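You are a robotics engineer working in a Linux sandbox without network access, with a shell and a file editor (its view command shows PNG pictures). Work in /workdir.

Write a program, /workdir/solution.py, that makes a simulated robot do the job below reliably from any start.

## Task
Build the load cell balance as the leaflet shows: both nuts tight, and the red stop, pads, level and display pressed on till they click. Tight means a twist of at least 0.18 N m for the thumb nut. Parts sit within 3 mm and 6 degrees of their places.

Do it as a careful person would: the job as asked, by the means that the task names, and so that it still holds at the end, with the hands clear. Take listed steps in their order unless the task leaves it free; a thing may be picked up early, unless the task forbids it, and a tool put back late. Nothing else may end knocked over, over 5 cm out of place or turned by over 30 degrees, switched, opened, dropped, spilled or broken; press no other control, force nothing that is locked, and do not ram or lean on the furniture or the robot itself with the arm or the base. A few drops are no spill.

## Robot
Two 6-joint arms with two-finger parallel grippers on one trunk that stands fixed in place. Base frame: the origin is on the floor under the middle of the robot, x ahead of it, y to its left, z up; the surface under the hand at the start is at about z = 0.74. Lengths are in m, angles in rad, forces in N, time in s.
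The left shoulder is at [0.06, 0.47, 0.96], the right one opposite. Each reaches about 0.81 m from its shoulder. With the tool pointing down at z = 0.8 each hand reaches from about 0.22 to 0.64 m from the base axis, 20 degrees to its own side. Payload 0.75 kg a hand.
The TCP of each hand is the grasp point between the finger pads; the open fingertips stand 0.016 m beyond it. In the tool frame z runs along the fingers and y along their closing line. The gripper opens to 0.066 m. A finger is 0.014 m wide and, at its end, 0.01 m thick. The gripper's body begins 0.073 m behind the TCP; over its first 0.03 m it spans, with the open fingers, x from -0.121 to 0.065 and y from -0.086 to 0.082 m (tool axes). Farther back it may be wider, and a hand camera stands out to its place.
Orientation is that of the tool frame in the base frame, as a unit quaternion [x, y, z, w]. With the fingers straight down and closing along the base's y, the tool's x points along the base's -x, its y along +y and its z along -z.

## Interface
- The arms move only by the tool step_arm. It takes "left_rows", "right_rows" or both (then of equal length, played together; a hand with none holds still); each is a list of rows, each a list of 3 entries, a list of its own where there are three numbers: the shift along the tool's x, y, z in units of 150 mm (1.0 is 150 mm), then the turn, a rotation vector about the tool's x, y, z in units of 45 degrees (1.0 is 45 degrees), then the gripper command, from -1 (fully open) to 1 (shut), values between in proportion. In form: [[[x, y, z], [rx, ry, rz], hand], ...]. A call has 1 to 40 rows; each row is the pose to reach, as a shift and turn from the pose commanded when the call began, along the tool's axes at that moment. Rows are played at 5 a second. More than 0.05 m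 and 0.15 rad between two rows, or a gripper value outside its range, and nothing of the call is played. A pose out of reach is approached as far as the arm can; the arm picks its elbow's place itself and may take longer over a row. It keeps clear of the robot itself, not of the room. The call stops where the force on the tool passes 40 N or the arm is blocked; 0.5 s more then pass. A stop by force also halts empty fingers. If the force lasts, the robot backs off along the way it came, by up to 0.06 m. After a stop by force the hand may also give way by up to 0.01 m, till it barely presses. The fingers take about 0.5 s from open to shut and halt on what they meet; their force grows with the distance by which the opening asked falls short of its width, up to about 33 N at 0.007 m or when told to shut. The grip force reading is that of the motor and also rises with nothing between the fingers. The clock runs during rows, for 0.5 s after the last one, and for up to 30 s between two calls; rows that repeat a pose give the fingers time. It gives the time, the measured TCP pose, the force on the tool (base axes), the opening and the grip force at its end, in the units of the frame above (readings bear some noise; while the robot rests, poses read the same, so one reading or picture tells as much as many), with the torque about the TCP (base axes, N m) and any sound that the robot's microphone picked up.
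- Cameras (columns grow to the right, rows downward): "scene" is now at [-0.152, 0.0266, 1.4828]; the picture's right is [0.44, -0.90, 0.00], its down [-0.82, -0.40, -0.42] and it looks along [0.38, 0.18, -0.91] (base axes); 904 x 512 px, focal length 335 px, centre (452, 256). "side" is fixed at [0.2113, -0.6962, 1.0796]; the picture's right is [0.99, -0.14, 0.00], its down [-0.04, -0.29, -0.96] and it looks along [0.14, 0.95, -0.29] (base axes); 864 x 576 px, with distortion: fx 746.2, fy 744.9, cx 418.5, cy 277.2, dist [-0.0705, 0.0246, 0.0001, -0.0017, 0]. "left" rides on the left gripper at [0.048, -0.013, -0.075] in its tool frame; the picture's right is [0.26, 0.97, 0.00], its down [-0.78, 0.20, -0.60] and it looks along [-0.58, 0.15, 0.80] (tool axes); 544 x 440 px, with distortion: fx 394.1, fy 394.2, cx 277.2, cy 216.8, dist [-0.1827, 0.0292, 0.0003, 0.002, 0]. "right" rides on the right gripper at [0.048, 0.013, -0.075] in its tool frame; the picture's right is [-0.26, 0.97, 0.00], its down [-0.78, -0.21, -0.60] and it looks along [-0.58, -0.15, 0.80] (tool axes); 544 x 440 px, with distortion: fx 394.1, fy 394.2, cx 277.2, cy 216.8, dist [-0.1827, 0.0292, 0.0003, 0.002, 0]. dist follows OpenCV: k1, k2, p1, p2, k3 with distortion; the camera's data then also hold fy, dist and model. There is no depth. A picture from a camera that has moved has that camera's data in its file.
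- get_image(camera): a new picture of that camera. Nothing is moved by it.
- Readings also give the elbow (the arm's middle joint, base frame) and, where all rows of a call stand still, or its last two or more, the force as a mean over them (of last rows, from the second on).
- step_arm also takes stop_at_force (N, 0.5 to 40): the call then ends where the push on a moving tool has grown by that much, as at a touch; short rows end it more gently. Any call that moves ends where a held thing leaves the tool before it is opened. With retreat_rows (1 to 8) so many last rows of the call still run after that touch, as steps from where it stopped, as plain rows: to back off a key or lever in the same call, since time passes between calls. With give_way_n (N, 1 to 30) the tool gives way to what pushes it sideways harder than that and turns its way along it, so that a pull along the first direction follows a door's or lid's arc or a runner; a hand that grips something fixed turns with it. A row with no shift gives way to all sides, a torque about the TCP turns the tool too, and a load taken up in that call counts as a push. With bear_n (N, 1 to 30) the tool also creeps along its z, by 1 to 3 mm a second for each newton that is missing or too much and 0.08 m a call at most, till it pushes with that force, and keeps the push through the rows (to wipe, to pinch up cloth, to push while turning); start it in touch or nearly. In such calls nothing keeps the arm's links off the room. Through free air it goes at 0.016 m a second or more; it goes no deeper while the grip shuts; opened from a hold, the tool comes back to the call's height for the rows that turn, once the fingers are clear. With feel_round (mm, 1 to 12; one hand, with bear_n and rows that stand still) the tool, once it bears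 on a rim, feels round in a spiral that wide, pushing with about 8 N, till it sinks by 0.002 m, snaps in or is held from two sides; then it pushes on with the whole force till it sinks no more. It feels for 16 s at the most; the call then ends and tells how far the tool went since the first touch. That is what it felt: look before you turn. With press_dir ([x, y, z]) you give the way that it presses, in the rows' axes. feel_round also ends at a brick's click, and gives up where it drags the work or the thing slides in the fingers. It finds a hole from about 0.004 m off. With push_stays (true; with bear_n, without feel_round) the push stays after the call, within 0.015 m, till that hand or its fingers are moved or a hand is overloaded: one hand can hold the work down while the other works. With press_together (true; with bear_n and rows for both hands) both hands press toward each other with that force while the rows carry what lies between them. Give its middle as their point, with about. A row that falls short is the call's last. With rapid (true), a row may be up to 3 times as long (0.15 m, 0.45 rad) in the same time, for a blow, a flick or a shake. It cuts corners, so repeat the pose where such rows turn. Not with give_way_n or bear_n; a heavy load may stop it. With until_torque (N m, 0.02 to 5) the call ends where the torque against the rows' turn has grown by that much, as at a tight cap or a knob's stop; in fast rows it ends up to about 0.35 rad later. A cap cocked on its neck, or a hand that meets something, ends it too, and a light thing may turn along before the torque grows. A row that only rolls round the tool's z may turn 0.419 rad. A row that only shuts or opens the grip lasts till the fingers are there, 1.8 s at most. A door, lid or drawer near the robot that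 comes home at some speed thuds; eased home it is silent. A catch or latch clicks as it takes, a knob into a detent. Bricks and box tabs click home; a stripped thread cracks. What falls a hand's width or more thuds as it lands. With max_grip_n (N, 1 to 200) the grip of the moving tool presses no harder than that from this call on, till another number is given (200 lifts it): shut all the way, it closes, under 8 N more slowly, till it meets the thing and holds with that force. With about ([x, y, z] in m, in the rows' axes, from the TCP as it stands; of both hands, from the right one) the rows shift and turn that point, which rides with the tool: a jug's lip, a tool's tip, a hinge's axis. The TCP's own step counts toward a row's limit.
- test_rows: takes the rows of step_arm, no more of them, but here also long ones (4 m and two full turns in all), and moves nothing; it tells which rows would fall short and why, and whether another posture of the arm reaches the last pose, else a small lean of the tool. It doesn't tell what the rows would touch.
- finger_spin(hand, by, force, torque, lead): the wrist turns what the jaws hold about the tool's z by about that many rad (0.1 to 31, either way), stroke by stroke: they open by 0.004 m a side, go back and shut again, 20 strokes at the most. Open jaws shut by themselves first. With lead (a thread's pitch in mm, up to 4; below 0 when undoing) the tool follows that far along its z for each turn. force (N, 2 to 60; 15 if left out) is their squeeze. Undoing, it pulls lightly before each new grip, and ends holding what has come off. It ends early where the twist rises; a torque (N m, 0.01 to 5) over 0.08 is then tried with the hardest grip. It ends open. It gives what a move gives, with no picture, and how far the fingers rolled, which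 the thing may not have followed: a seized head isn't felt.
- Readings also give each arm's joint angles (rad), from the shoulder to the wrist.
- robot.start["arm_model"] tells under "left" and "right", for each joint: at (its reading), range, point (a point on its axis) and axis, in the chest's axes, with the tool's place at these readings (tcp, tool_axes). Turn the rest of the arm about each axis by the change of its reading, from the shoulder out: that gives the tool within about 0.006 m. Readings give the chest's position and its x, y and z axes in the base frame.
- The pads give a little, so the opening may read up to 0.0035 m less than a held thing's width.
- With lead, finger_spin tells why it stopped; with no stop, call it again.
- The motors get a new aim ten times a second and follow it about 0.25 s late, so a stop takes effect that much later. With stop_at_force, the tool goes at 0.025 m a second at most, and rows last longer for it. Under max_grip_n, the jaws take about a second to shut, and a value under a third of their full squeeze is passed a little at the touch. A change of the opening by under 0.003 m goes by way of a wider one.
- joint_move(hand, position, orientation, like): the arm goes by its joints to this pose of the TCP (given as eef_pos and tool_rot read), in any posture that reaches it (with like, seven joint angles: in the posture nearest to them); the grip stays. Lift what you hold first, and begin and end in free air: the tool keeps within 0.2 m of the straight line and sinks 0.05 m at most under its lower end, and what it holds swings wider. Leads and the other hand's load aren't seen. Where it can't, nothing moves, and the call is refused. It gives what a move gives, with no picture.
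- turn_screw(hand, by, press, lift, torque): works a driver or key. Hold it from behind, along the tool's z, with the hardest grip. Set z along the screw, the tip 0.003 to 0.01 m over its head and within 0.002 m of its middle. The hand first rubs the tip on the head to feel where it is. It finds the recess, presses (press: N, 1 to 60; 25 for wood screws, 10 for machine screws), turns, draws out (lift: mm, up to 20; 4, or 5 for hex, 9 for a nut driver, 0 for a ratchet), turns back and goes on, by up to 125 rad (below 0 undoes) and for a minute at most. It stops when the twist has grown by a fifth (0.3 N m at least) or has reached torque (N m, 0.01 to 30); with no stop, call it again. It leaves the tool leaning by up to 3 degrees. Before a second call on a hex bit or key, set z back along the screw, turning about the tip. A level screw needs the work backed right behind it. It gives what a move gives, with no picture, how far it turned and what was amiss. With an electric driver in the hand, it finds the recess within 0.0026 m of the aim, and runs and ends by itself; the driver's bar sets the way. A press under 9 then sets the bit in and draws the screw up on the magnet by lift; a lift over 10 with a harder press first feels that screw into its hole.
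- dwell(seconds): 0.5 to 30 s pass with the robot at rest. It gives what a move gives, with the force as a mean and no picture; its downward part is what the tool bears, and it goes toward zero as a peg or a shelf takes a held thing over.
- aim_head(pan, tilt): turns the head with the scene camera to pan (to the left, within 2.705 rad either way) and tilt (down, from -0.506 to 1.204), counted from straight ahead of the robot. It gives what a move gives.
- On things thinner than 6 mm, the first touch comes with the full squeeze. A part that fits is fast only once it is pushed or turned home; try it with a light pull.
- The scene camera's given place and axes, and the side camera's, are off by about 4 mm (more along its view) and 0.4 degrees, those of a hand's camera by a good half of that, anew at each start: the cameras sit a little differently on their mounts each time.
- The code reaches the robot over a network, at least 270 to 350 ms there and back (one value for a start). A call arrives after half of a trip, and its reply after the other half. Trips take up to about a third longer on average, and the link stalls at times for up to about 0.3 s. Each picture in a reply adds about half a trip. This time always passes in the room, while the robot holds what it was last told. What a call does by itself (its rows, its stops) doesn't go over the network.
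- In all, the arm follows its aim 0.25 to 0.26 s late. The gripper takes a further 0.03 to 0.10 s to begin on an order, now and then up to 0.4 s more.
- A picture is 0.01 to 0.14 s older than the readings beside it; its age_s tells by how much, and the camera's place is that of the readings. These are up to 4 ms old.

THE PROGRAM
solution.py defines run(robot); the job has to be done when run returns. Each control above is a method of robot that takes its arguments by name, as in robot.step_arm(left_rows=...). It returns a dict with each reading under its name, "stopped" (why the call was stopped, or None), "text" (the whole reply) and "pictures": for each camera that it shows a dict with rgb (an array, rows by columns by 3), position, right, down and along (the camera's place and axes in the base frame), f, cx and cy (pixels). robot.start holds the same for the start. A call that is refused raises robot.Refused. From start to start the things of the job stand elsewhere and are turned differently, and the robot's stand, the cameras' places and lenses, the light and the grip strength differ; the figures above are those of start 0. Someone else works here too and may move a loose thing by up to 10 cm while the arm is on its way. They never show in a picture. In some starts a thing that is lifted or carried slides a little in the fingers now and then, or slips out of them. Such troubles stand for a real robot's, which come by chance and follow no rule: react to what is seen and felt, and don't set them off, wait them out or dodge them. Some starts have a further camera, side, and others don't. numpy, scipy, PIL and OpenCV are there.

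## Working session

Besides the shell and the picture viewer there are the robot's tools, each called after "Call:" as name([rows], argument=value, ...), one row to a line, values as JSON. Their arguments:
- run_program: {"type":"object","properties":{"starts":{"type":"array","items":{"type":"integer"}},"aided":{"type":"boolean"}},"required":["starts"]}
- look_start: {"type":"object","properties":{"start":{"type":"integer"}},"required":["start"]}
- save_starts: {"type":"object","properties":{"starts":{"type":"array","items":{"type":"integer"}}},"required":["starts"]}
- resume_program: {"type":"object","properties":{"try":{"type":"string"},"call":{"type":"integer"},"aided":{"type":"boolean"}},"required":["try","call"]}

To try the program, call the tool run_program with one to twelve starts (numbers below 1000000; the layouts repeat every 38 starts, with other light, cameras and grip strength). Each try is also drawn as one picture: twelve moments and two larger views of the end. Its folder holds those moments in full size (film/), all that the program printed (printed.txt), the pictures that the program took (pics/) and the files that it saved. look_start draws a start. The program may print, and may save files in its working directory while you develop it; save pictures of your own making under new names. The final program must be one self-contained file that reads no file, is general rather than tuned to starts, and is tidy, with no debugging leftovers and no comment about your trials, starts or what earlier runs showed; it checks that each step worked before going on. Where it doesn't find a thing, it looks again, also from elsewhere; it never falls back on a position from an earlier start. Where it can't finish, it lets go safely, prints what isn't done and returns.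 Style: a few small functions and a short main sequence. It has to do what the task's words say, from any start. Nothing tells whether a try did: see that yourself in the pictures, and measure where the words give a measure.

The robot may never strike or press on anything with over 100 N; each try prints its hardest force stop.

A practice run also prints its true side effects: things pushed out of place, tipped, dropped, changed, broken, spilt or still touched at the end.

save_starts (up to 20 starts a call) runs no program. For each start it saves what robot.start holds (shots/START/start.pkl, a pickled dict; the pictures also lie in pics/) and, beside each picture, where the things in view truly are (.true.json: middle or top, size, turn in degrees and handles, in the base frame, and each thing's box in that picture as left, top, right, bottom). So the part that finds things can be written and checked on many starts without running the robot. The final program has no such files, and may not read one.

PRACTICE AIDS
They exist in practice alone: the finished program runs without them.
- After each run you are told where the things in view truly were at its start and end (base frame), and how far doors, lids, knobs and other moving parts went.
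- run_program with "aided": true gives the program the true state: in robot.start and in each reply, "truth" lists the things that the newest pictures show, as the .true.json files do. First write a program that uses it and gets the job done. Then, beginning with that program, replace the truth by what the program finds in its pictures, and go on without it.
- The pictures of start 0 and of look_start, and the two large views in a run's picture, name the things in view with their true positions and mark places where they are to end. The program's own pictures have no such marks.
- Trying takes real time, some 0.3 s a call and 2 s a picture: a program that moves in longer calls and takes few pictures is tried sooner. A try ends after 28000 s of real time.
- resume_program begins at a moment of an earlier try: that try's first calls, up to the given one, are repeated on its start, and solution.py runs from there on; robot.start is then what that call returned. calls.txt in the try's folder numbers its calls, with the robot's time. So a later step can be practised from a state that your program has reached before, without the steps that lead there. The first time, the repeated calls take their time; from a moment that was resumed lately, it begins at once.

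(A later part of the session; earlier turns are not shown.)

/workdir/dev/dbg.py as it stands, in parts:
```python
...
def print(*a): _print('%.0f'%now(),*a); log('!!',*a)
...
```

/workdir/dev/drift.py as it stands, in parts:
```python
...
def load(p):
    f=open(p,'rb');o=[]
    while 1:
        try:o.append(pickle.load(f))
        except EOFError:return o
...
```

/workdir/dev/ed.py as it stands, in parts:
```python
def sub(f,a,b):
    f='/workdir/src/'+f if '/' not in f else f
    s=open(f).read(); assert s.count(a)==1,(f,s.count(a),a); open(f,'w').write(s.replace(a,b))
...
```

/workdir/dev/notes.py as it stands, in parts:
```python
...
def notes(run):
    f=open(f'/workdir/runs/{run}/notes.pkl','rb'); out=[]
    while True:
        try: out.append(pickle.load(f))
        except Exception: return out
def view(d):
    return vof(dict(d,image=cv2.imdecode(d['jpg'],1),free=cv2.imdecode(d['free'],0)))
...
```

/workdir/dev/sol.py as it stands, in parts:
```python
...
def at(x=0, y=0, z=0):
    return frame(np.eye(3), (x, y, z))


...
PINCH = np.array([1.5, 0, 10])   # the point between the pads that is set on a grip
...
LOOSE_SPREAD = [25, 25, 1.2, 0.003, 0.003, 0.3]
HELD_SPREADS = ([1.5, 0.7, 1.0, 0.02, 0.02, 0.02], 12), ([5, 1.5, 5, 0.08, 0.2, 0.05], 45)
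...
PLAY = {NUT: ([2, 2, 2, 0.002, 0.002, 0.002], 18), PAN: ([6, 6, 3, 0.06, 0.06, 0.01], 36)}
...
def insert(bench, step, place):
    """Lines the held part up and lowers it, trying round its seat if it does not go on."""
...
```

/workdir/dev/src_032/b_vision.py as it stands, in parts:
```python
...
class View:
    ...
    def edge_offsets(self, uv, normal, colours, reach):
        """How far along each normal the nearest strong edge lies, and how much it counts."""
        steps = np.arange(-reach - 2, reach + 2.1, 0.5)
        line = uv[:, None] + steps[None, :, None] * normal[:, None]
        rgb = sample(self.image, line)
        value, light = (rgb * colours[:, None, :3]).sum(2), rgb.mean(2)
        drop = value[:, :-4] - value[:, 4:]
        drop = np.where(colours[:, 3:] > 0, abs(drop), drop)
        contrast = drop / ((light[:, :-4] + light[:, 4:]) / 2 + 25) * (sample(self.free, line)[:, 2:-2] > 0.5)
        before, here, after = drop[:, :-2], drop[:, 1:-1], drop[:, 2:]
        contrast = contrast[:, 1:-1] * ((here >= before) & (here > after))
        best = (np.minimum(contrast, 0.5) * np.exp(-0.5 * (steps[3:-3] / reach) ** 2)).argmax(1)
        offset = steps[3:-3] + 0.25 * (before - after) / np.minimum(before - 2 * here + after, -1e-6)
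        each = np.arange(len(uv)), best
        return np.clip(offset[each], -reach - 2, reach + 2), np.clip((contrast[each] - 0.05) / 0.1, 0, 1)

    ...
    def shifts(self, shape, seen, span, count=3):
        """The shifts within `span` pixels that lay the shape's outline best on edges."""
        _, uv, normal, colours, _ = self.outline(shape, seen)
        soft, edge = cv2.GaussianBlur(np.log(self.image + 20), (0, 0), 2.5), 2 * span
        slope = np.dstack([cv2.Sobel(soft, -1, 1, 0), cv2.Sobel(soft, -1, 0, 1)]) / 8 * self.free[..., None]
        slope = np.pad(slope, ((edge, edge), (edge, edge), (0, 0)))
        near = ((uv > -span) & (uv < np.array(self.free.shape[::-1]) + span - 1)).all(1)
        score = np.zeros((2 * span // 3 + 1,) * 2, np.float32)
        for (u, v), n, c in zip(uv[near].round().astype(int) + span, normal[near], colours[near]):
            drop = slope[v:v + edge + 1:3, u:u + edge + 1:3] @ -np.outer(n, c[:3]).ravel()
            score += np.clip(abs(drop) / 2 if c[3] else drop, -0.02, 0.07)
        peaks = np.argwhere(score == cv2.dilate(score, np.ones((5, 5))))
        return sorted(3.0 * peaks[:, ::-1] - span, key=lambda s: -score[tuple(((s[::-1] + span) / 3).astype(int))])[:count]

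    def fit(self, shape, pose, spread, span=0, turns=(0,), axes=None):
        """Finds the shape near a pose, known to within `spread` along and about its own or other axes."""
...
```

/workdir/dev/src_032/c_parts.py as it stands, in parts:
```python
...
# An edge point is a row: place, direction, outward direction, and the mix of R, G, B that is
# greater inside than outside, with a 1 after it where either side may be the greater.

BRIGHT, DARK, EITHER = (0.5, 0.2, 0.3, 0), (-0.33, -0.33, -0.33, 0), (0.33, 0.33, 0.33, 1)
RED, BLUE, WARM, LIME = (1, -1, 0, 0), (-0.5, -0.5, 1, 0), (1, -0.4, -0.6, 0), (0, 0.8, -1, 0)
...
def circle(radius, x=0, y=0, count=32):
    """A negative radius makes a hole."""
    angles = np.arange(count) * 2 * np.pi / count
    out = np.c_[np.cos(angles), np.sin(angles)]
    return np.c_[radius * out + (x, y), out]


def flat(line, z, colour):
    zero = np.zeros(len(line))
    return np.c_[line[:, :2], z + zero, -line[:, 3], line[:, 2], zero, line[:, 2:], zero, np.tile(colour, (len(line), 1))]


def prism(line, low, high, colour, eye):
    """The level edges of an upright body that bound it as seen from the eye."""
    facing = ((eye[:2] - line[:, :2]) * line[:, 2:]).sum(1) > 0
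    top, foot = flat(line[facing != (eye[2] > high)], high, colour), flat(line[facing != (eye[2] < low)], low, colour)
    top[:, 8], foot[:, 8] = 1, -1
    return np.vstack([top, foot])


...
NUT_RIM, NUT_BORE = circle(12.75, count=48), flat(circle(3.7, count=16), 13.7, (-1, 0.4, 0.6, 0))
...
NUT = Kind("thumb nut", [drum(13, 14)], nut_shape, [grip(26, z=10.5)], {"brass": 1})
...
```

```bash
cd /workdir; cat src/h_hand.py src/i_job.py; cat dev/build.sh; cat dev/dbg.py
```

```text
# ---------------------------------------------------------------- looking closely

LOOSE_SPREAD = [25, 25, 1.2, 0.003, 0.003, 0.3]
HELD_SPREADS = ([1.5, 0.7, 1.0, 0.02, 0.02, 0.02], 12), ([5, 1.5, 5, 0.08, 0.2, 0.05], 45)
BUILT_SPREAD = [1.3, 1.3, 0.6, 0.004, 0.004, 0.025]
PLAY = {NUT: ([2, 2, 2, 0.002, 0.002, 0.002], 18), PAN: ([6, 6, 3, 0.06, 0.06, 0.01], 36)}


def holes_show(view, pose):
    """Above 0 where a load cell at this pose has its holes, below 0 where it has its stud and pins instead."""
    x, y = np.mgrid[-6:6.1:0.6, -6:6.1:0.6]
    score = 0
    for middle, radius in (-68, 2.5), (-53, 3.5), (-38, 2.5):
        uv = view.project(apply(pose, np.dstack([x + middle, y, np.full_like(x, 22.7)])))
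        if sample(view.free, uv).min() > 0.5:
            spot = np.clip(np.hypot(x, y) - radius, -0.5, 0.5)
            score += np.nan_to_num(np.corrcoef(sample(view.image, uv).mean(2).ravel(), spot.ravel())[0, 1]) - 0.74
    return score


def sight(bench, arm, thing, roughly):
    """Corrects the pose of a loose part by a picture from the hand; tells whether it changed much."""
    view, kind = arm.look(), thing.kind
    turns = (-0.2, 0, 0.2) if roughly and kind.turns < 24 else (0,)
    guises = [rz(2 * np.pi * k / kind.guises / kind.turns) for k in range(kind.guises if roughly else 1)]
    fit = max((view.fit(kind.shape, thing.pose @ guise, LOOSE_SPREAD, 60 if roughly else 15, turns) for guise in guises),
              key=lambda fit: quality(fit) + (1000 * holes_show(view, fit.pose) if kind is CELL else 0))
    note("sight", view, kind, fit, thing.pose)
    if fit.share < (0.7 if kind is PAN and roughly else 0.55):
        bench.misses += [thing] * roughly
        raise Trouble("the %s is not where it seemed to be" % kind.name)
    change = twist(inv(thing.pose) @ fit.pose)
    thing.pose = at(*fit.pose[:3, 3]) @ rz(yaw_of(fit.pose))
    return norm(change[:2]) > 10 or abs(change[5]) > 0.15


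def see_held(view, thing, grasp):
    """Corrects how a part lies in the fingers, and marks what it covers.  Of the pan, too little shows."""
    tool, kind = grasp.arm.tool, thing.kind
    thing.pose, pinch = tool @ inv(grasp.hold), tool @ at(*PINCH)
    if kind is not PAN:
        tight, wide = (max((view.fit(kind.shape, thing.pose @ rz(turn), spread, span, axes=pinch) for turn in {0, grasp.skew}),
                           key=quality) for spread, span in HELD_SPREADS)
        fit = wide if quality(wide) > 1.4 * quality(tight) else tight
        note("held" if fit is tight else "held wide", view, kind, fit, thing.pose)
        if fit.share < 0.4:
            raise Trouble("the %s is not to be seen in the fingers" % kind.name)
        thing.pose, grasp.hold, grasp.skew = fit.pose, inv(fit.pose) @ tool, 0
    for body in thing.bodies:
        view.hide(body)


def see_base(bench, arm, view):
    """Corrects the arm's errors by what shows of the base."""
    free = view.free.copy()
    for thing in bench.built.values():
        for body in thing.bodies:
            view.hide(body)
    fit = max((view.fit(plate_shape, bench.plate, [3, 3, 1.5, 0.005, 0.005, 0.02], span) for span in (0, 18)), key=quality)
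    learnt = fit.hits > 15 and arm.learn(view, fit, bench.plate, PLATE_SPREAD)
    note("plate %s" % learnt, view, BASE, fit, bench.plate)
    view.free = free


def see_built(bench, view, name):
    """Corrects the pose of a part of the balance; tells whether it shows where it should."""
    thing, names = bench.built[name], list(bench.built)
    for later in names[names.index(name) + 1:]:
        for body in bench.built[later].bodies:
            view.hide(body)
    spread, widest = PLAY.get(thing.kind, (BUILT_SPREAD, 18))
    fit = max((view.fit(thing.kind.shape, thing.pose, spread, span) for span in (0, widest)), key=quality)
    note("built", view, thing.kind, fit, thing.pose)
    shows = fit.share > 0.5 and fit.hits > 14
    if shows:
        thing.pose = fit.pose
    return shows


# ---------------------------------------------------------------- handling parts

def approach(bench, thing, grasp):
    """Goes to a loose part by sight; tells whether it lies as the grasp expects."""
    arm, back = grasp.arm, 40 + 0.6 * np.ptp(thing.kind.corners[:, 0])
    call_up(bench, arm)
    arm.opening = OPEN
    travel(bench, arm, thing.pose @ grasp.hold @ at(0.4 * back - 18, 0, -back))
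    if sight(bench, arm, thing, True):
        return False
    arm.opening = grasp.opening
    arm.move(thing.pose @ grasp.hold @ at(z=-26), 20)
    return not sight(bench, arm, thing, False)


def pick(bench, thing, grasp):
    arm, tool = grasp.arm, thing.pose @ grasp.hold
    if grasp.tight:
        arm.move(at(z=22) @ tool, 6)
        arm.settle(at(z=20) @ tool, 0.45)
    else:
        arm.settle(tool @ at(z=-24), 2.5)
    say("over", twist(inv(tool) @ arm.tool)[:3])
    arm.move(tool, 6, free=False)
    if (arm.tool - tool)[2, 3] > 5:
        raise Trouble("something is in the way beside the %s" % thing.kind.name)
    arm.settle(tool, 0.8 if thing.kind is NUT else 2)
    arm.grip(0)
    say("grip", arm.gap, grasp.width, twist(inv(tool) @ arm.tool)[:3])
    if not max(1, grasp.width - 4) < arm.gap < grasp.span + 4 + 10 * abs(grasp.skew):
        raise Trouble("the fingers missed the %s" % thing.kind.name)
    grasp.hold, arm.clicked = inv(thing.pose) @ arm.tool, False
    bench.held, bench.taken_from = (thing, grasp), thing.pose
    arm.move(at(z=22) @ arm.tool, 8)
    see_held(arm.look(), thing, grasp)


def open_up(bench):
    grasp = bench.held[1]
    grasp.arm.press(*(2, 1) if grasp.arm.clicked else (0, 0.8))
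    grasp.arm.grip(grasp.width + 12)


def let_go(bench, rise=32):
    arm = bench.arm
    if arm.opening == 0:
        open_up(bench)
    bench.held = None
    arm.move(at(z=rise) @ arm.tool, 10)


def set_down(bench, spot):
    thing, grasp = bench.held
    arm = grasp.arm
    travel(bench, arm, at(z=20) @ spot @ grasp.hold)
    arm.move(at(z=-4) @ spot @ grasp.hold, 3, free=False)
    thing.pose = spot
    let_go(bench)


def line_up(bench, step, place, rise, inward=0, aside=0):
    """Brings the held part over its seat by sight; gives the tool's pose with the part seated."""
    thing, grasp = bench.held
    arm = grasp.arm
    view = arm.look()
    see_held(view, thing, grasp)
    see_base(bench, arm, view)
    if step.host != "base":
        see_built(bench, view, step.host)
    tool = bench.seat(step) @ place @ grasp.hold
    tool = at(*apply(rz(yaw_of(tool)), (inward + 4 * max(0, grasp.lean) ** 2, aside, 0))) @ tool
    if overlap(Room(bench, thing).known, apply(tool, hand_points(grasp.width))) > 1 or not arm.reaches(tool):
        raise Trouble("the %s has slid in the fingers" % step.kind.name)
    hover = at(z=step.depth + rise) @ tool
    if norm((hover - arm.tool)[:3, 3]) > 10:
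        arm.move(at(z=2) @ hover, 8)
    arm.settle(hover, 0.7 if rise < 4 else 3)
    say("lined", twist(inv(at(z=step.depth + rise) @ tool) @ arm.tool)[:3], arm.q[2])
    return tool


def lower(arm, tool, step):
    """Lowers a part over what holds it; tells whether it got to its seat, or a nut onto its thread."""
    first, last = step.depth - 3, 1 if step.kind in (NUT, PAN) else -4
    for goal in np.linspace(first, last, int((first - last) / 5) + 2):
        if goal == first:
            arm.creep(at(z=goal) @ tool, free=False)
        else:
            arm.move(at(z=goal) @ tool, 3, free=False)
        *beside, height = (arm.tool - tool)[:3, 3]
        say("lower", goal, (arm.tool - tool)[:3, 3], arm.reply[arm.side + "_contact_force"], arm.clicked)
        if height > max(goal + 6, 2.8) or norm(beside) > 3.5:
            return False
    if step.kind is NUT:
        return height < step.depth - 1.2 and norm(beside) < 2.2
    return step.kind is PAN or height < 2.8


def snap_on(arm, tool, step):
    """Lowers a part into its catch and presses harder and harder; tells whether it clicked."""
    arm.creep(at(z=step.depth - 3) @ tool, free=False)
    say("lower", step.depth - 3, (arm.tool - tool)[:3, 3], arm.reply[arm.side + "_contact_force"], arm.clicked)
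    if (arm.tool - tool)[2, 3] < step.depth - 1.5:
        arm.move(at(z=-1) @ tool, 3, free=False)
        say("lower", -1, (arm.tool - tool)[:3, 3], arm.reply[arm.side + "_contact_force"], arm.clicked)
    for force in 4, 8, 13, 18, 24:
        if arm.clicked or (force > 10 and (arm.tool - tool)[2, 3] > 2.8):
            break
        arm.press(force)
        say("press", force, (arm.tool - tool)[:3, 3], arm.reply[arm.side + "_contact_force"], arm.clicked)
    return arm.clicked


def insert(bench, step, place):
    """Lines the held part up and lowers it, trying round its seat if it does not go on."""
    arm = bench.arm
    line_up(bench, step, place, 10)
    for shift in (0.2, 0), (0.9, 0), (-0.8, 0), (0.2, 1.1), (0.2, -1.1), (1.9, 0):
        tool = line_up(bench, step, place, 3, *shift)
        try:
            home = (snap_on if step.clicks else lower)(arm, tool, step)
        except Blocked:
            home = step.clicks and arm.clicked
        if home:
            if step.kind is NUT:
                arm.roll(min(arm.q[5] + 1.5, 2.9), 0.2, until_torque=0.15)
            open_up(bench)
            if arm.clicked or not step.clicks:
                return
            arm.relax()
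            arm.grip(0)
        arm.move(at(z=step.depth + 10) @ tool, 6)
    raise Trouble("the %s does not go on" % step.name)


def fit_on(bench, step, pose):
    """Sets the held part on its seat, turned as the pose has it; a nut also gets its first turn."""
    thing, grasp = bench.held
    arm, place = grasp.arm, inv(bench.seat(step)) @ pose
    travel(bench, arm, at(z=step.depth + 10) @ pose @ grasp.hold @ at(z=-30))
    try:
        insert(bench, step, place)
        let_go(bench)
    finally:
        if arm.clicked if step.clicks else not (bench.held and arm.gap > 1):
            thing.pose = bench.seat(step) @ place @ at(z=5 * (step.kind is NUT))
            bench.built[step.name], bench.held = thing, None
            bench.loose.remove(thing)
        bench.allow_for_sliding(0.5)


def confirm(bench, name):
    """Checks by sight that a part sits on its seat."""
    arm = bench.arm
    for side in None, 0, 70, -70:
        view = arm.look() if side is None else view_from(bench, arm, bench.built[name].pose[:3, 3], 60, side, 170)
        see_base(bench, arm, view)
        if see_built(bench, view, name):
            return
    del bench.built[name]
    raise Trouble("the %s is not to be seen on its seat" % name)


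def push_pan(bench, seat, offset):
    """Straddles the pan's rim where it ought to be, and brings it there by nearly shutting the fingers."""
    heading = np.arctan2(offset[1], offset[0])
    goal = at(*seat[:3, 3] + (0, 0, 3)) @ rz(heading) @ at(-1.2)
    options = [(grasp, goal @ turn @ grasp.hold) for grasp in grasps(bench.arms, PAN) for turn in QUARTERS[1::2]]
    grasp, tool = min(options, key=lambda option: option[0].arm.strain(at(z=20) @ option[1]) + 4 * option[0].lean ** 2
                      + (option[0].arm is not bench.arm))
    arm, opening = grasp.arm, 16 + 2 * norm(offset)
    call_up(bench, arm)
    arm.opening = opening
    travel(bench, arm, at(z=25) @ tool)
    see_base(bench, arm, arm.look())
    arm.move(tool, 6)
    arm.settle(tool, 0.8)
    arm.grip(5)
    say("pushed", arm.side, grasp.lean, (arm.tool - tool)[:3, 3], arm.gap)
    arm.grip(14)
    arm.move(at(z=30) @ arm.tool, 8)


def centre_pan(bench, step):
    """Looks down on the pan, and pushes it by its rim till it has dropped over the pads."""
    pan, seat = bench.built[step.name], bench.seat(step)
    for side in 0, 0, 40, -40, 0, 40, -40:
        arm = bench.arm
        arm.opening = OPEN
        view = view_from(bench, arm, apply(seat, (0, 0, 26)), 20, side, 240)
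        see_base(bench, arm, view)
        if see_built(bench, view, step.name):
            *offset, height = apply(pan.pose, (0, 0, 13)) - apply(seat, (0, 0, 13))
            say("pan off", np.array(offset), height, np.degrees(np.arccos(pan.pose[2, 2])), true("round pan"), true("carrier"))
            if norm(offset) < 1.8 and height < 0.8:
                return
            push_pan(bench, seat, offset)
    raise Trouble("the pan does not drop over the pads")


# ---------------------------------------------------------------- screwing

def regrip(bench, name, hold, angle):
    """Opens the fingers round a nut, rolls the wrist back to an angle and shuts them again by sight."""
    arm, nut = bench.arm, bench.built[name]
    arm.relax()
    arm.grip(42)
    arm.roll(angle, 0.41)
    if not see_built(bench, arm.look(), name):
        raise Trouble("the %s is not to be seen between the fingers" % name)
    tool = at(*nut.pose[:3, 3]) @ hold
    tool = tool @ rz(angle - arm.solve(tool)[5])
    arm.settle(tool, 0.8)
    arm.relax()
    arm.grip(0)
    say("regrip", (arm.tool - tool)[:3, 3], nut.pose[:3, 3], arm.gap, true("thumb nut"), true("base"))
    if abs(arm.gap - 24.7) > 2:
        raise Trouble("the fingers missed the %s" % name)


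def screw(bench, step):
    """Runs a nut down its stud stroke by stroke, then tightens it in short efforts."""
    nut = bench.built[step.name]
    room = Room(bench, nut)
    options = [(*room.best(grasp, NUT, nut.pose), grasp) for grasp in grasps([bench.arm], NUT)]
    _, pose, grasp = min(options, key=lambda option: option[0] + 100 * option[2].lean ** 2)
    arm, tool = grasp.arm, pose @ grasp.hold
    hold, middle = at(*-pose[:3, 3]) @ tool, arm.solve(tool)[5]
    reach = np.interp(abs(grasp.lean), [0.04, 0.09, 0.2], [2.6, 1.4, 0.9])
    say("screw", np.degrees(grasp.lean), middle, reach, arm.solve(tool))
    arm.opening = 42
    travel(bench, arm, at(z=12) @ tool)
    efforts, snug = [], False
    for count in range(int(30 / reach) + 12):
        start = middle - (0.35 + 0.13 * (count % 3) if snug else reach)
        regrip(bench, step.name, hold, start)
        if snug:
            efforts.append(max(arm.roll(start + angle, 0.025) * (arm.command - arm.q)[5] * STIFFNESS[5]
                               for angle in (0.25, 0.45, 0.65, 0.85)))
            say("effort", efforts[-1], arm.reply[arm.side + "_torque"], arm.gap)
            if len(efforts) >= 6 and sum(effort >= TIGHT for effort in efforts) >= 3:
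                break
        snug = efforts[-1] > 0.1 if snug else not arm.roll(middle + reach, 0.25, until_torque=0.11)
    else:
        raise Trouble("the %s does not get tight" % step.name)
    bench.held = nut, grasp
    let_go(bench)
    bench.allow_for_sliding(3)
    confirm(bench, step.name)
    say("screwed", nut.pose[:3, 3], true("thumb nut"), true("base"), true("load cell"))

# ---------------------------------------------------------------- the job

@dataclass
class Step:
    name: str
    kind: Kind
    host: str           # the part that it goes on
    place: np.ndarray   # its pose on that part
    depth: float        # how far above its seat it first touches
    clicks: bool = False


TIGHT = 0.18   # N m
ACROSS = rz(-np.pi / 2)
STEPS = [Step("red stop", STOP, "base", at(*PEG), 6, True),
         Step("first spacer", SPACER, "base", at(*STUD) @ ACROSS, 41),
         Step("load cell", CELL, "base", at(*STUD, 11.6) @ ACROSS @ at(53), 30),
         Step("first nut", NUT, "base", at(*STUD, 34.3), 7.5),
         Step("second spacer", SPACER, "load cell", at(53, 0, 22.7), 28.5),
         Step("carrier", CARRIER, "load cell", at(53, 0, 34.3), 17),
         Step("second nut", NUT, "carrier", at(z=9), 8),
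         *[Step("pad %d" % (k + 1), PAD, "carrier", peg, 7, True) for k, peg in enumerate(CARRIER_PEGS)],
         Step("level", LEVEL, "base", at(*RING), 5, True),
         Step("display", DISPLAY, "base", at(*BRACKETS) @ ACROSS, 4, True),
         Step("pan", PAN, "carrier", at(z=22), 6)]


def mount(bench, step, thorough):
    """Takes a part of the step's kind to its seat."""
    for count in range(9):
        plan, grasp = choose(bench, thorough and count < 5)
        say(step.name, plan.kind.name, grasp.arm.side, round(np.degrees(grasp.lean)), grasp.skew, grasp.width, plan.thing.pose[:2, 3].round())
        if approach(bench, plan.thing, grasp):
            pick(bench, plan.thing, grasp)
            _, pose, seated = plan.onward(grasp)
            if pose is None:
                raise Trouble("the %s cannot be set as it is held" % plan.kind.name)
            if seated:
                return fit_on(bench, step, pose)
            say("staging", pose[:3, 3])
            set_down(bench, pose)
    raise Trouble("the %s cannot be brought to its seat" % step.kind.name)


def free_hand(bench):
    """Takes the working hand up from the work, and sets down what it still holds."""
    arm = bench.arm
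    if arm is None or arm.parked:
        return
    if not (bench.held and arm.gap > 1):
        bench.held = None
        arm.grip(max(arm.opening, arm.gap + 12))
    arm.move(at(z=35) @ arm.tool, 8, free=False)
    if bench.held:
        thing, grasp = bench.held
        room = Room(bench, thing)
        spots = [room.best(grasp, thing.kind, spot) for spot in room.free_spots(thing.kind, bench.plate[:2, 3])]
        _, spot = min(spots, key=lambda option: option[0], default=(0, None))
        set_down(bench, bench.taken_from if spot is None else spot)


def do(bench, step, attempt):
    if step.name not in bench.built:
        if attempt or bench.plate is None:
            bench.survey(0.2 + 0.15 * (attempt // 2) * (-1) ** attempt, step.kind)
        for arm in bench.arms:
            if not arm.calibrated:
                calibrate(bench, arm)
        mount(bench, step, attempt < 2)
    if step.kind is PAN:
        return centre_pan(bench, step)
    confirm(bench, step.name)
    if step.kind is NUT:
        screw(bench, step)


def insist(bench, step):
    """Does a step, beginning anew after each trouble; tells whether it is done."""
    for attempt in range(9):
        try:
            if attempt:
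                free_hand(bench)
            do(bench, step, attempt)
            return True
        except Trouble as trouble:
            print("%s: %s" % (step.name, trouble))
    return False


def withdraw(bench):
    for _ in range(3):
        try:
            free_hand(bench)
            for arm in bench.arms:
                park(bench, arm)
            return
        except Trouble as trouble:
            print("withdrawing: %s" % trouble)


def run(robot):
    bench = Bench(robot)
    for arm in bench.arms:
        arm.rest()
    left = [step.name for step in itertools.dropwhile(lambda step: insist(bench, step), STEPS)]
    withdraw(bench)
    print("Not done: " + ", ".join(left) if left else "The balance is built.")
#!/bin/bash
# usage: build.sh [python lines to append]; build.sh final
cd /workdir; cat src/[a-z]_*.py > /tmp/all.py
if [ "$1" = final ]; then grep -vE '^\s*(say|note)\(' /tmp/all.py > solution.py; else (cat /tmp/all.py dev/dbg.py; echo "$1") > solution.py; fi
(cat /tmp/all.py; echo 'def say(*a): pass'; echo 'def note(*a): pass') > dev/sol.py; python3 -c "import ast;ast.parse(open('solution.py').read())"; wc -l solution.py

# ---- development helpers
import pickle, os, time as _t
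np.set_printoptions(precision=2,suppress=True,linewidth=200)
cv2.setNumThreads(1)
LOGF=[None]; NOTES=[]; KINDS={k.name:k for k in (STOP,SPACER,CELL,NUT,CARRIER,PAD,LEVEL,DISPLAY,PAN,BASE)}; B=[None]
_print=print
def log(*a):
    if LOGF[0] is None: LOGF[0]=open('log.txt','w')
    _print(*a,file=LOGF[0],flush=True)
def now(): return max(a.reply['time'] for a in B[0].arms)
def print(*a): _print('%.0f'%now(),*a); log('!!',*a)
def say(tag,*a): log(' ',tag,*[np.round(x,2) if isinstance(x,(np.ndarray,float)) else x for x in a])
def note(tag,view,kind,fit,prior):
    d=twist(inv(prior)@fit.pose); log('  [%d] %s %.2f %d'%(len(NOTES),tag,fit.share,fit.hits),d[:3].round(1),(d[3:]*1000).round())
    pickle.dump(dict(tag=tag,kind=kind.name,fit=fit.pose,prior=prior,share=fit.share,hits=fit.hits,pose=view.pose,focal=view.focal,centre=view.centre,dist=view.dist,tools=[a.tool for a in B[0].arms],truth=TRUTH.get('now'),
        jpg=cv2.imencode('.jpg',view.image.round().astype(np.uint8),[cv2.IMWRITE_JPEG_QUALITY,97,cv2.IMWRITE_JPEG_SAMPLING_FACTOR,cv2.IMWRITE_JPEG_SAMPLING_FACTOR_444])[1],free=cv2.imencode('.png',view.free.astype(np.uint8))[1]),open('notes.pkl','ab')); NOTES.append(tag)
def extra(r): return [l for l in r['text'].split('\n') if not l.startswith(('left_','right_','chest','head','time','left joints','right joints'))]
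def truth(robot,name,cam='scene',src=None):
    th=src if src is not None else robot.get_image(camera=cam)['truth']
    return [t for t in th if name in t['name']]
def keep(b,name):
    d=dict(arms=[{k:v for k,v in a.__dict__.items() if k not in('robot','reply','logged')} for a in b.arms],plate=b.plate,clutter=b.clutter,loose=[(t.kind.name,t.pose) for t in b.loose],built={k:(t.kind.name,t.pose) for k,t in b.built.items()})
    pickle.dump(d,open('%s.pkl'%name,'wb')); log('kept',name,'t=%.1f'%now(),'cpu %.0f'%_t.process_time())
FROM=None; TRUTH={}
import sys as _s
def hook(robot):
    get=robot.get_image
    def get_image(**k):
        r=get(**k); TRUTH['now']=r.get('truth') or []; return r
    robot.get_image=get_image
def true(name):
    c=B[0].arm.tool[:3,3]/1000; T=sorted([t for t in TRUTH.get('now',[]) if name in t['name']],key=lambda t:norm(np.array(t['centre'])-c))
    return '(%s %s)'%(' '.join('%.1f'%(1000*x) for x in T[0]['centre']),T[0]['yaw']) if T else ''
_read=Arm.read
def _rd(a,reply):
    _read(a,reply); s=a.side
    if reply.get('stopped'): log('   stopped:',reply['stopped'][:90])
    if 'heard' in reply['text']: log('   ',[l for l in reply['text'].split('\n') if 'heard' in l])
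    a.logged=reply
Arm.read=_rd
def _wrap(name):
    f=getattr(Arm,name)
    def g(a,*x,**k):
        out=f(a,*x,**k); r=a.reply; s=a.side; fr=_s._getframe(1); who=[]
        while fr and len(who)<4: who.append(fr.f_code.co_name); fr=fr.f_back
        pickle.dump(dict(side=s,t=r['time'],who=who,command=a.command,q=a.q,angles=r[s+'_joint angles'],force=r[s+'_contact_force'],torque=r[s+'_torque'],gap=a.gap,lag=a.lag.copy(),grip=r[s+'_finger_force']),open('moves.pkl','ab')); return out
    setattr(Arm,name,g)
_wrap('play'); _wrap('roll')
_init=Bench.__init__
def _new(b,robot):
    B[0]=b; hook(robot)
    if FROM is None or robot.start['time']<1: return _init(b,robot)
    d=pickle.load(open('/workdir/runs/'+FROM+'.pkl','rb')); b.robot=robot; b.arms=[]; b.held=None; b.misses=[]; b.arm=None
    for s in d['arms']:
        a=Arm.__new__(Arm); a.calibrated=True; a.parked=a.clicked=False; a.__dict__.update(s); a.robot=robot; a.read(robot.start); a.rest=(lambda a=a: a.__dict__.pop('rest')); b.arms.append(a); b.arm=b.arm if a.parked else a
    b.plate,b.clutter=d['plate'],d['clutter']; b.loose=[Thing(KINDS[k],p) for k,p in d['loose']]; b.built={n:Thing(KINDS[k],p) for n,(k,p) in d['built'].items()}
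    if b.clutter.shape!=MAP_SHAPE: b.clutter=np.full(MAP_SHAPE,TABLE,np.float32)
Bench.__init__=_new
_insist=insist; UNTIL=None
def insist(b,step):
    if step.name in b.built: return True
    ok=_insist(b,step); keep(b,step.name); return ok and step.name!=UNTIL
```

```bash
cd /workdir; cat dev/nut_off.py; cat dev/notes.py; cat dev/py; cat dev/ed.py; ls runs | tail -40; ls runs/032* | head
```

```text
from notes import *
import sol, glob
def shape(r,low,near):
    def f(eye):
        line=circle(r,count=48); facing=((eye[:2]-line[:,:2])*line[:,2:]).sum(1)>0
        return np.vstack([prism(line,low,14,WARM,eye),flat(line[facing],14,near),flat(circle(3.6,count=16),13.6,(-1,0.4,0.6,0))])
    return f
N=[(r,i,d) for r in sorted(glob.glob('runs/018_*')) for i,d in enumerate(notes(r[5:])) if d['kind']=='thumb nut' and d['share']>0.5]
for name,sh in {}.items() and dict(old=NUT.shape,a=shape(12.7,4,WARM),b=shape(12.7,4,EITHER),c=shape(12.7,4.5,EITHER),d=shape(12.7,3.5,EITHER),e=shape(12.7,5,EITHER)).items():
    o={'sight':[],'held':[]}
    for r,i,d in N:
        v=view(d)
        if d['tag']=='sight': f=v.fit(sh,d['fit'],LOOSE_SPREAD); o['sight'].append([f.share,*(f.pose-d['fit'])[:3,3]])
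        elif d['tag'].startswith('held'):
            tool=min(d['tools'],key=lambda t:norm((t-d['fit'])[:3,3])); f=v.fit(sh,d['prior'],HELD_SPREADS[0][0],12,axes=tool@at(*PINCH)); o['held'].append([f.share,*(inv(tool)@f.pose-inv(tool)@d['prior'])[:3,3]])
    print(name,*[(k,np.mean(x,0).round(2),np.std(x,0).round(2),np.sort(np.array(x)[:,0])[:3].round(2)) for k,x in o.items()])
ims=[]; sh=shape(12.7,4.5,EITHER); R=[]
for r,i,d in N:
    if d['tag'].startswith('held'):
        v=view(d); tool=min(d['tools'],key=lambda t:norm((t-d['fit'])[:3,3])); f=v.fit(sh,d['prior'],HELD_SPREADS[0][0],12,axes=tool@at(*PINCH)); R.append((f.share,r,i,v,f))
R.sort(key=lambda x:x[0])
for s,r,i,v,f in R[:8]+R[8::len(R)//4][:4]: ims.append(draw(v,[(sh,f.pose)],scale=3,crop=(v.project(apply(f.pose,(0,0,7))),130),mask=True,text='%s %d %.2f'%(r[5:],i,s)))
cv2.imwrite('/tmp/n.png',np.vstack([np.hstack(ims[i:i+4]) for i in (0,4,8)]))
from viz import *
K={k.name:k for k in (STOP,SPACER,CELL,NUT,CARRIER,PAD,LEVEL,DISPLAY,PAN,BASE)}
def notes(run):
    f=open(f'/workdir/runs/{run}/notes.pkl','rb'); out=[]
    while True:
        try: out.append(pickle.load(f))
        except Exception: return out
def view(d):
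    return vof(dict(d,image=cv2.imdecode(d['jpg'],1),free=cv2.imdecode(d['free'],0)))
def pic(d,label='',crop=300,scale=1.4):
    v=view(d); k=K[d['kind']]; u=v.project(apply(d['fit'],k.corners.mean(0)))
    im=draw(v,[(k.shape,d['fit'])],scale=2,crop=(u,crop) if crop else None)
    im=cv2.resize(im,None,fx=scale/2,fy=scale/2,interpolation=cv2.INTER_AREA)
    cv2.putText(im,'%s %s %.2f %d'%(label,d['tag'],d['share'],d['hits']),(4,14),0,0.45,(0,255,255),1,cv2.LINE_AA); return im
if __name__=='__main__':
    ims=[]; crop=int(sys.argv[1])
    for a in sys.argv[2:]:
        run,ids=a.split(':'); r,s=run.split('/'); N=notes('%03d_start%s'%(int(r),s))
        ims+=[pic(N[int(i)],run+':'+i,crop,420/crop if crop else 0.8) for i in ids.split(',')]
    cols=min(len(ims),3 if len(ims)<=9 else 4)
    while len(ims)%cols: ims.append(ims[0]*0)
    cv2.imwrite('/tmp/n.png',np.vstack([np.hstack(ims[i:i+cols]) for i in range(0,len(ims),cols)]))
#!/bin/bash
cd /workdir; PYTHONPATH=$PYTHONPATH:/workdir/dev OMP_NUM_THREADS=1 OPENBLAS_NUM_THREADS=1 exec python3 "$@"
def sub(f,a,b):
    f='/workdir/src/'+f if '/' not in f else f
    s=open(f).read(); assert s.count(a)==1,(f,s.count(a),a); open(f,'w').write(s.replace(a,b))
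def cut(f,a,b,new):
    """replace from the start of a up to the start of b (None: the end)"""
    f='/workdir/src/'+f if '/' not in f else f
    s=open(f).read(); i=s.index(a); j=len(s) if b is None else s.index(b,i+1); open(f,'w').write(s[:i]+new+s[j:])
028_start80
028_start81
028_start82
028_start83
028_start85
028_start87
028_start88
028_start91
028_start92
028_start93
028_start94
029_start27
029_start82
029_start83
029_start85
030_start27
031_start100
031_start101
031_start104
031_start105
031_start106
031_start107
031_start108
031_start109
031_start95
031_start96
031_start98
031_start99
032_start102
032_start103
032_start110
032_start111
032_start112
032_start113
032_start136
032_start145
032_start77
032_start79
032_start86
032_start97
runs/032_start102:
calls.txt
carrier.pkl
display.pkl
film
film.png
first nut.pkl
first spacer.pkl
level.pkl
load cell.pkl
```

```bash
cd /workdir; cat > dev/nut2.py <<'E'
from notes import *
import glob, pickle
out=[]
for r in sorted(glob.glob('runs/03[12]_*')+glob.glob('runs/028_*')):
    N=notes(r[5:]); k=0
    for i,d in enumerate(N):
        if d['kind']=='thumb nut':
            if d['tag']=='built':
                k+=1
                if k%5: continue
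            out.append((r[5:],i,d))
pickle.dump(out,open('/tmp/nuts.pkl','wb'))
from collections import Counter
print(len(out),Counter(d['tag'] for r,i,d in out))
for r,i,d in out:
    if d['share']<0.62: print(r,i,d['tag'],round(d['share'],2),d['hits'])
E
dev/py dev/nut2.py; dev/py dev/notes.py 150 32/110:38,39,40,41,42,43
```

```text
674 Counter({'held': 254, 'built': 217, 'sight': 199, 'held wide': 4})
028_start92 38 sight 0.05 4
031_start107 67 built 0.48 40
032_start110 38 sight 0.61 50
032_start110 39 sight 0.47 39
032_start110 40 sight 0.57 47
032_start110 41 sight 0.45 37
032_start110 43 sight 0.56 46
032_start110 44 held 0.44 27
032_start110 93 sight 0.52 43
032_start110 94 sight 0.46 38
032_start110 95 sight 0.3 26
032_start77 42 held 0.62 39
```

View /tmp/n.png

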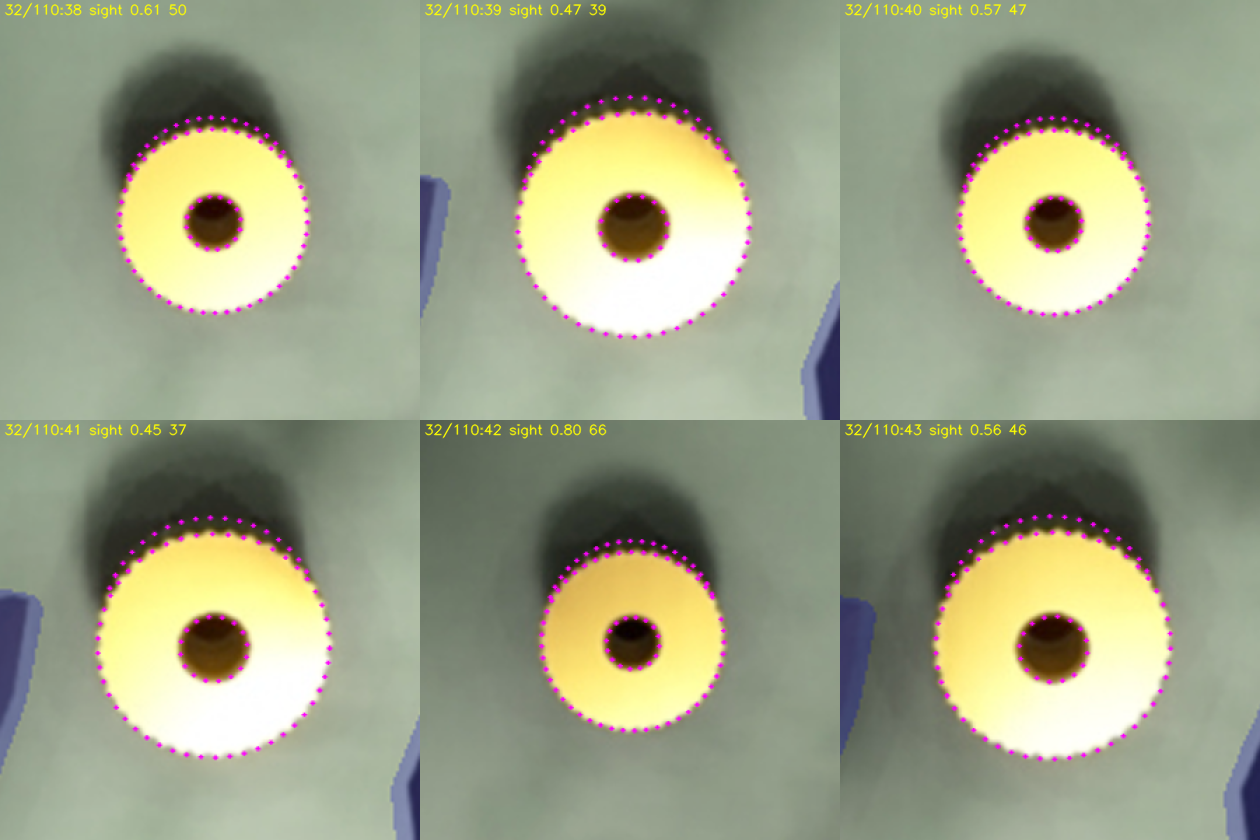

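```bash
cd /workdir; cat > /tmp/e.py <<'E'
import sys; sys.path.insert(0,'/workdir/dev')
from ed import *
sub('b_vision.py','''        drop = value[:, :-4] - value[:, 4:]
        drop = np.where(colours[:, 3:] > 0, abs(drop), drop)
''','''        drop = np.maximum(value[:, :-4] - value[:, 4:], colours[:, 3:] * (light[:, :-4] - light[:, 4:]))
''')
sub('b_vision.py','''            drop = slope[v:v + edge + 1:3, u:u + edge + 1:3] @ -np.outer(n, c[:3]).ravel()
            score += np.clip(abs(drop) / 2 if c[3] else drop, -0.02, 0.07)
''','''            drop, other = (slope[v:v + edge + 1:3, u:u + edge + 1:3] @ -np.outer(n, mix).ravel() for mix in (c[:3], [c[3] / 3] * 3))
            score += np.clip(np.maximum(drop, other) / 2 if c[3] else drop, -0.02, 0.07)
''')
sub('c_parts.py','''greater inside than outside, with a 1 after it where either side may be the greater.''','''greater inside than outside; after it, above 0 where brighter will also do, below 0 where darker will.''')
sub('c_parts.py','(0.33, 0.33, 0.33, 1)','(0.33, 0.33, 0.33, -1)')
E
python3 /tmp/e.py; dev/build.sh; cat > dev/nut3.py <<'E'
from notes import *
import pickle, sol
from sol import *
N=pickle.load(open('/tmp/nuts.pkl','rb'))
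N=[x for k,x in enumerate(N) if k%3==0 or x[2]['share']<0.7]
def shape(w,wb):
    bore=flat(circle(3.7,count=16),13.7,(-1,0.4,0.6,wb))
    def f(eye):
        rim=prism(NUT_RIM,4.4,14,WARM,eye); rim[rim[:,2]==14,12]=w
        return np.vstack([rim, flat(NUT_RIM[NUT_RIM[:, 2:] @ eye[:2] > 13], 14, EITHER), bore])
    return f
for name,sh in dict(old=shape(0,0),a=shape(0.7,-0.7),b=shape(1,-1),c=shape(0.5,-0.5)).items():
    o={'sight':[],'held':[],'built':[]}; bad=[]
    for r,i,d in N:
        v=view(d)
        if d['tag']=='sight': f=v.fit(sh,d['prior'],LOOSE_SPREAD,60)
        elif d['tag']=='built': f=max((v.fit(sh,d['prior'],PLAY[NUT][0],s) for s in (0,18)),key=quality)
        else:
            tool=min(d['tools'],key=lambda t:norm((t-d['fit'])[:3,3])); f=v.fit(sh,d['prior'],HELD_SPREADS[0][0],12,axes=tool@at(*PINCH))
        dd=(f.pose-d['fit'])[:3,3]
        if d['share']>0.7: o[d['tag'].split()[0]].append([f.share,*dd])
        if d['share']<0.7 or norm(dd)>0.8: bad.append((r[4:],i,d['tag'][0],round(d['share'],2),round(f.share,2),round(norm(dd),1)))
    print(name,*[(k,np.mean(x,0).round(2),np.std(x,0).round(2)) for k,x in o.items()]); print('  ',*[' '.join(map(str,b))+';' for b in bad])
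E
time dev/py dev/nut3.py
```

```text
1525 solution.py
old ('sight', array([0.89, 0.  , 0.01, 0.  ]), array([0.05, 0.1 , 0.06, 0.14])) ('held', array([0.81, 0.  , 0.  , 0.01]), array([0.06, 0.17, 0.11, 0.25])) ('built', array([ 0.83,  0.02,  0.01, -0.03]), array([0.06, 0.08, 0.08, 0.16]))
   start81 41 h 0.69 0.65 0.2; start81 50 b 0.69 0.65 0.1; start82 43 h 0.65 0.63 0.1; start82 69 b 0.63 0.66 0.4; start82 134 h 0.69 0.72 0.1; start85 85 h 0.68 0.64 0.1; start87 88 h 0.69 0.68 0.3; start92 38 s 0.05 0.06 1.3; start92 139 h 0.63 0.68 0.1; start92 146 h 0.78 0.58 1.3; start104 101 h 0.69 0.71 0.1; start107 67 b 0.48 0.31 1.9; start109 43 h 0.66 0.68 0.1; start109 44 h 0.67 0.61 0.3; start95 87 h 0.67 0.66 0.2; start96 94 h 0.62 0.64 0.1; start102 94 h 0.66 0.57 0.2; start110 38 s 0.61 0.63 0.1; start110 39 s 0.47 0.45 0.0; start110 40 s 0.57 0.57 0.1; start110 41 s 0.45 0.48 0.1; start110 43 s 0.56 0.56 0.1; start110 44 h 0.44 0.38 0.1; start110 93 s 0.52 0.49 0.2; start110 94 s 0.46 0.45 0.1; start110 95 s 0.3 0.3 16.6; start77 42 h 0.62 0.66 0.3; start97 54 h 0.69 0.75 0.1; start97 58 h 0.83 0.68 2.2;
a ('sight', array([ 0.89, -0.02,  0.02,  0.04]), array([0.06, 0.11, 0.07, 0.15])) ('held', array([ 0.78, -0.  , -0.  ,  0.01]), array([0.05, 0.18, 0.13, 0.33])) ('built', array([ 0.82,  0.01, -0.01, -0.03]), array([0.05, 0.09, 0.08, 0.16]))
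   start81 41 h 0.69 0.62 0.1; start81 50 b 0.69 0.67 0.1; start82 43 h 0.65 0.61 0.2; start82 69 b 0.63 0.7 0.6; start82 134 h 0.69 0.7 0.2; start85 85 h 0.68 0.65 0.1; start87 88 h 0.69 0.73 0.2; start92 38 s 0.05 0.06 1.3; start92 139 h 0.63 0.61 0.3; start92 146 h 0.78 0.62 1.2; start104 101 h 0.69 0.69 0.1; start107 67 b 0.48 0.27 1.6; start109 43 h 0.66 0.66 0.2; start109 44 h 0.67 0.57 0.7; start95 87 h 0.67 0.68 0.2; start96 94 h 0.62 0.66 0.1; start102 94 h 0.66 0.7 0.2; start110 38 s 0.61 0.85 0.2; start110 39 s 0.47 0.83 0.4; start110 40 s 0.57 0.83 0.4; start110 41 s 0.45 0.83 0.4; start110 43 s 0.56 0.83 0.5; start110 44 h 0.44 0.72 0.1; start110 93 s 0.52 0.84 0.3; start110 94 s 0.46 0.83 0.1; start110 95 s 0.3 0.33 0.0; start77 42 h 0.62 0.57 0.3; start97 54 h 0.69 0.63 0.1; start97 58 h 0.83 0.6 3.1;
b ('sight', array([ 0.89, -0.02,  0.03,  0.03]), array([0.06, 0.12, 0.07, 0.16])) ('held', array([0.77, 0.  , 0.  , 0.01]), array([0.05, 0.18, 0.12, 0.33])) ('built', array([ 0.81, -0.  , -0.  , -0.04]), array([0.05, 0.08, 0.08, 0.15]))
   start81 41 h 0.69 0.62 0.1; start81 50 b 0.69 0.69 0.1; start82 43 h 0.65 0.62 0.3; start82 69 b 0.63 0.69 0.5; start82 134 h 0.69 0.73 0.2; start85 85 h 0.68 0.62 0.0; start87 88 h 0.69 0.71 0.2; start92 38 s 0.05 0.06 1.3; start92 139 h 0.63 0.58 0.2; start92 146 h 0.78 0.62 1.2; start104 101 h 0.69 0.69 0.1; start107 67 b 0.48 0.22 1.8; start109 43 h 0.66 0.63 0.2; start109 44 h 0.67 0.65 0.5; start95 87 h 0.67 0.67 0.2; start96 94 h 0.62 0.66 0.0; start102 94 h 0.66 0.67 0.2; start110 38 s 0.61 0.84 0.3; start110 39 s 0.47 0.83 0.4; start110 40 s 0.57 0.83 0.4; start110 41 s 0.45 0.83 0.4; start110 43 s 0.56 0.83 0.5; start110 44 h 0.44 0.7 0.1; start110 93 s 0.52 0.84 0.3; start110 94 s 0.46 0.83 0.1; start110 95 s 0.3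 0.34 0.1; start77 42 h 0.62 0.56 0.3; start97 54 h 0.69 0.63 0.1; start97 58 h 0.83 0.6 3.1;
c ('sight', array([ 0.89, -0.01,  0.01,  0.02]), array([0.05, 0.1 , 0.07, 0.14])) ('held', array([ 0.79, -0.  , -0.  ,  0.01]), array([0.05, 0.19, 0.12, 0.26])) ('built', array([ 0.82,  0.02,  0.  , -0.03]), array([0.06, 0.09, 0.08, 0.16]))
   start81 41 h 0.69 0.66 0.2; start81 50 b 0.69 0.68 0.1; start82 43 h 0.65 0.65 0.0; start82 69 b 0.63 0.66 0.4; start82 134 h 0.69 0.76 0.1; start85 85 h 0.68 0.64 0.1; start87 88 h 0.69 0.68 0.2; start92 38 s 0.05 0.06 1.3; start92 139 h 0.63 0.68 0.0; start92 146 h 0.78 0.56 1.3; start104 101 h 0.69 0.68 0.1; start107 67 b 0.48 0.31 1.9; start109 43 h 0.66 0.66 0.0; start109 44 h 0.67 0.63 0.5; start95 87 h 0.67 0.66 0.2; start96 94 h 0.62 0.64 0.0; start102 94 h 0.66 0.67 0.3; start110 38 s 0.61 0.85 0.2; start110 39 s 0.47 0.83 0.4; start110 40 s 0.57 0.82 0.2; start110 41 s 0.45 0.82 0.3; start110 43 s 0.56 0.83 0.5; start110 44 h 0.44 0.69 0.1; start110 93 s 0.52 0.84 0.3; start110 94 s 0.46 0.83 0.2; start110 95 s 0.3 0.33 0.1; start77 42 h 0.62 0.62 0.3; start97 54 h 0.69 0.74 0.1; start97 58 h 0.83 0.68 2.4;
real	1m8.885s
user	1m4.343s
sys	0m4.064s
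```

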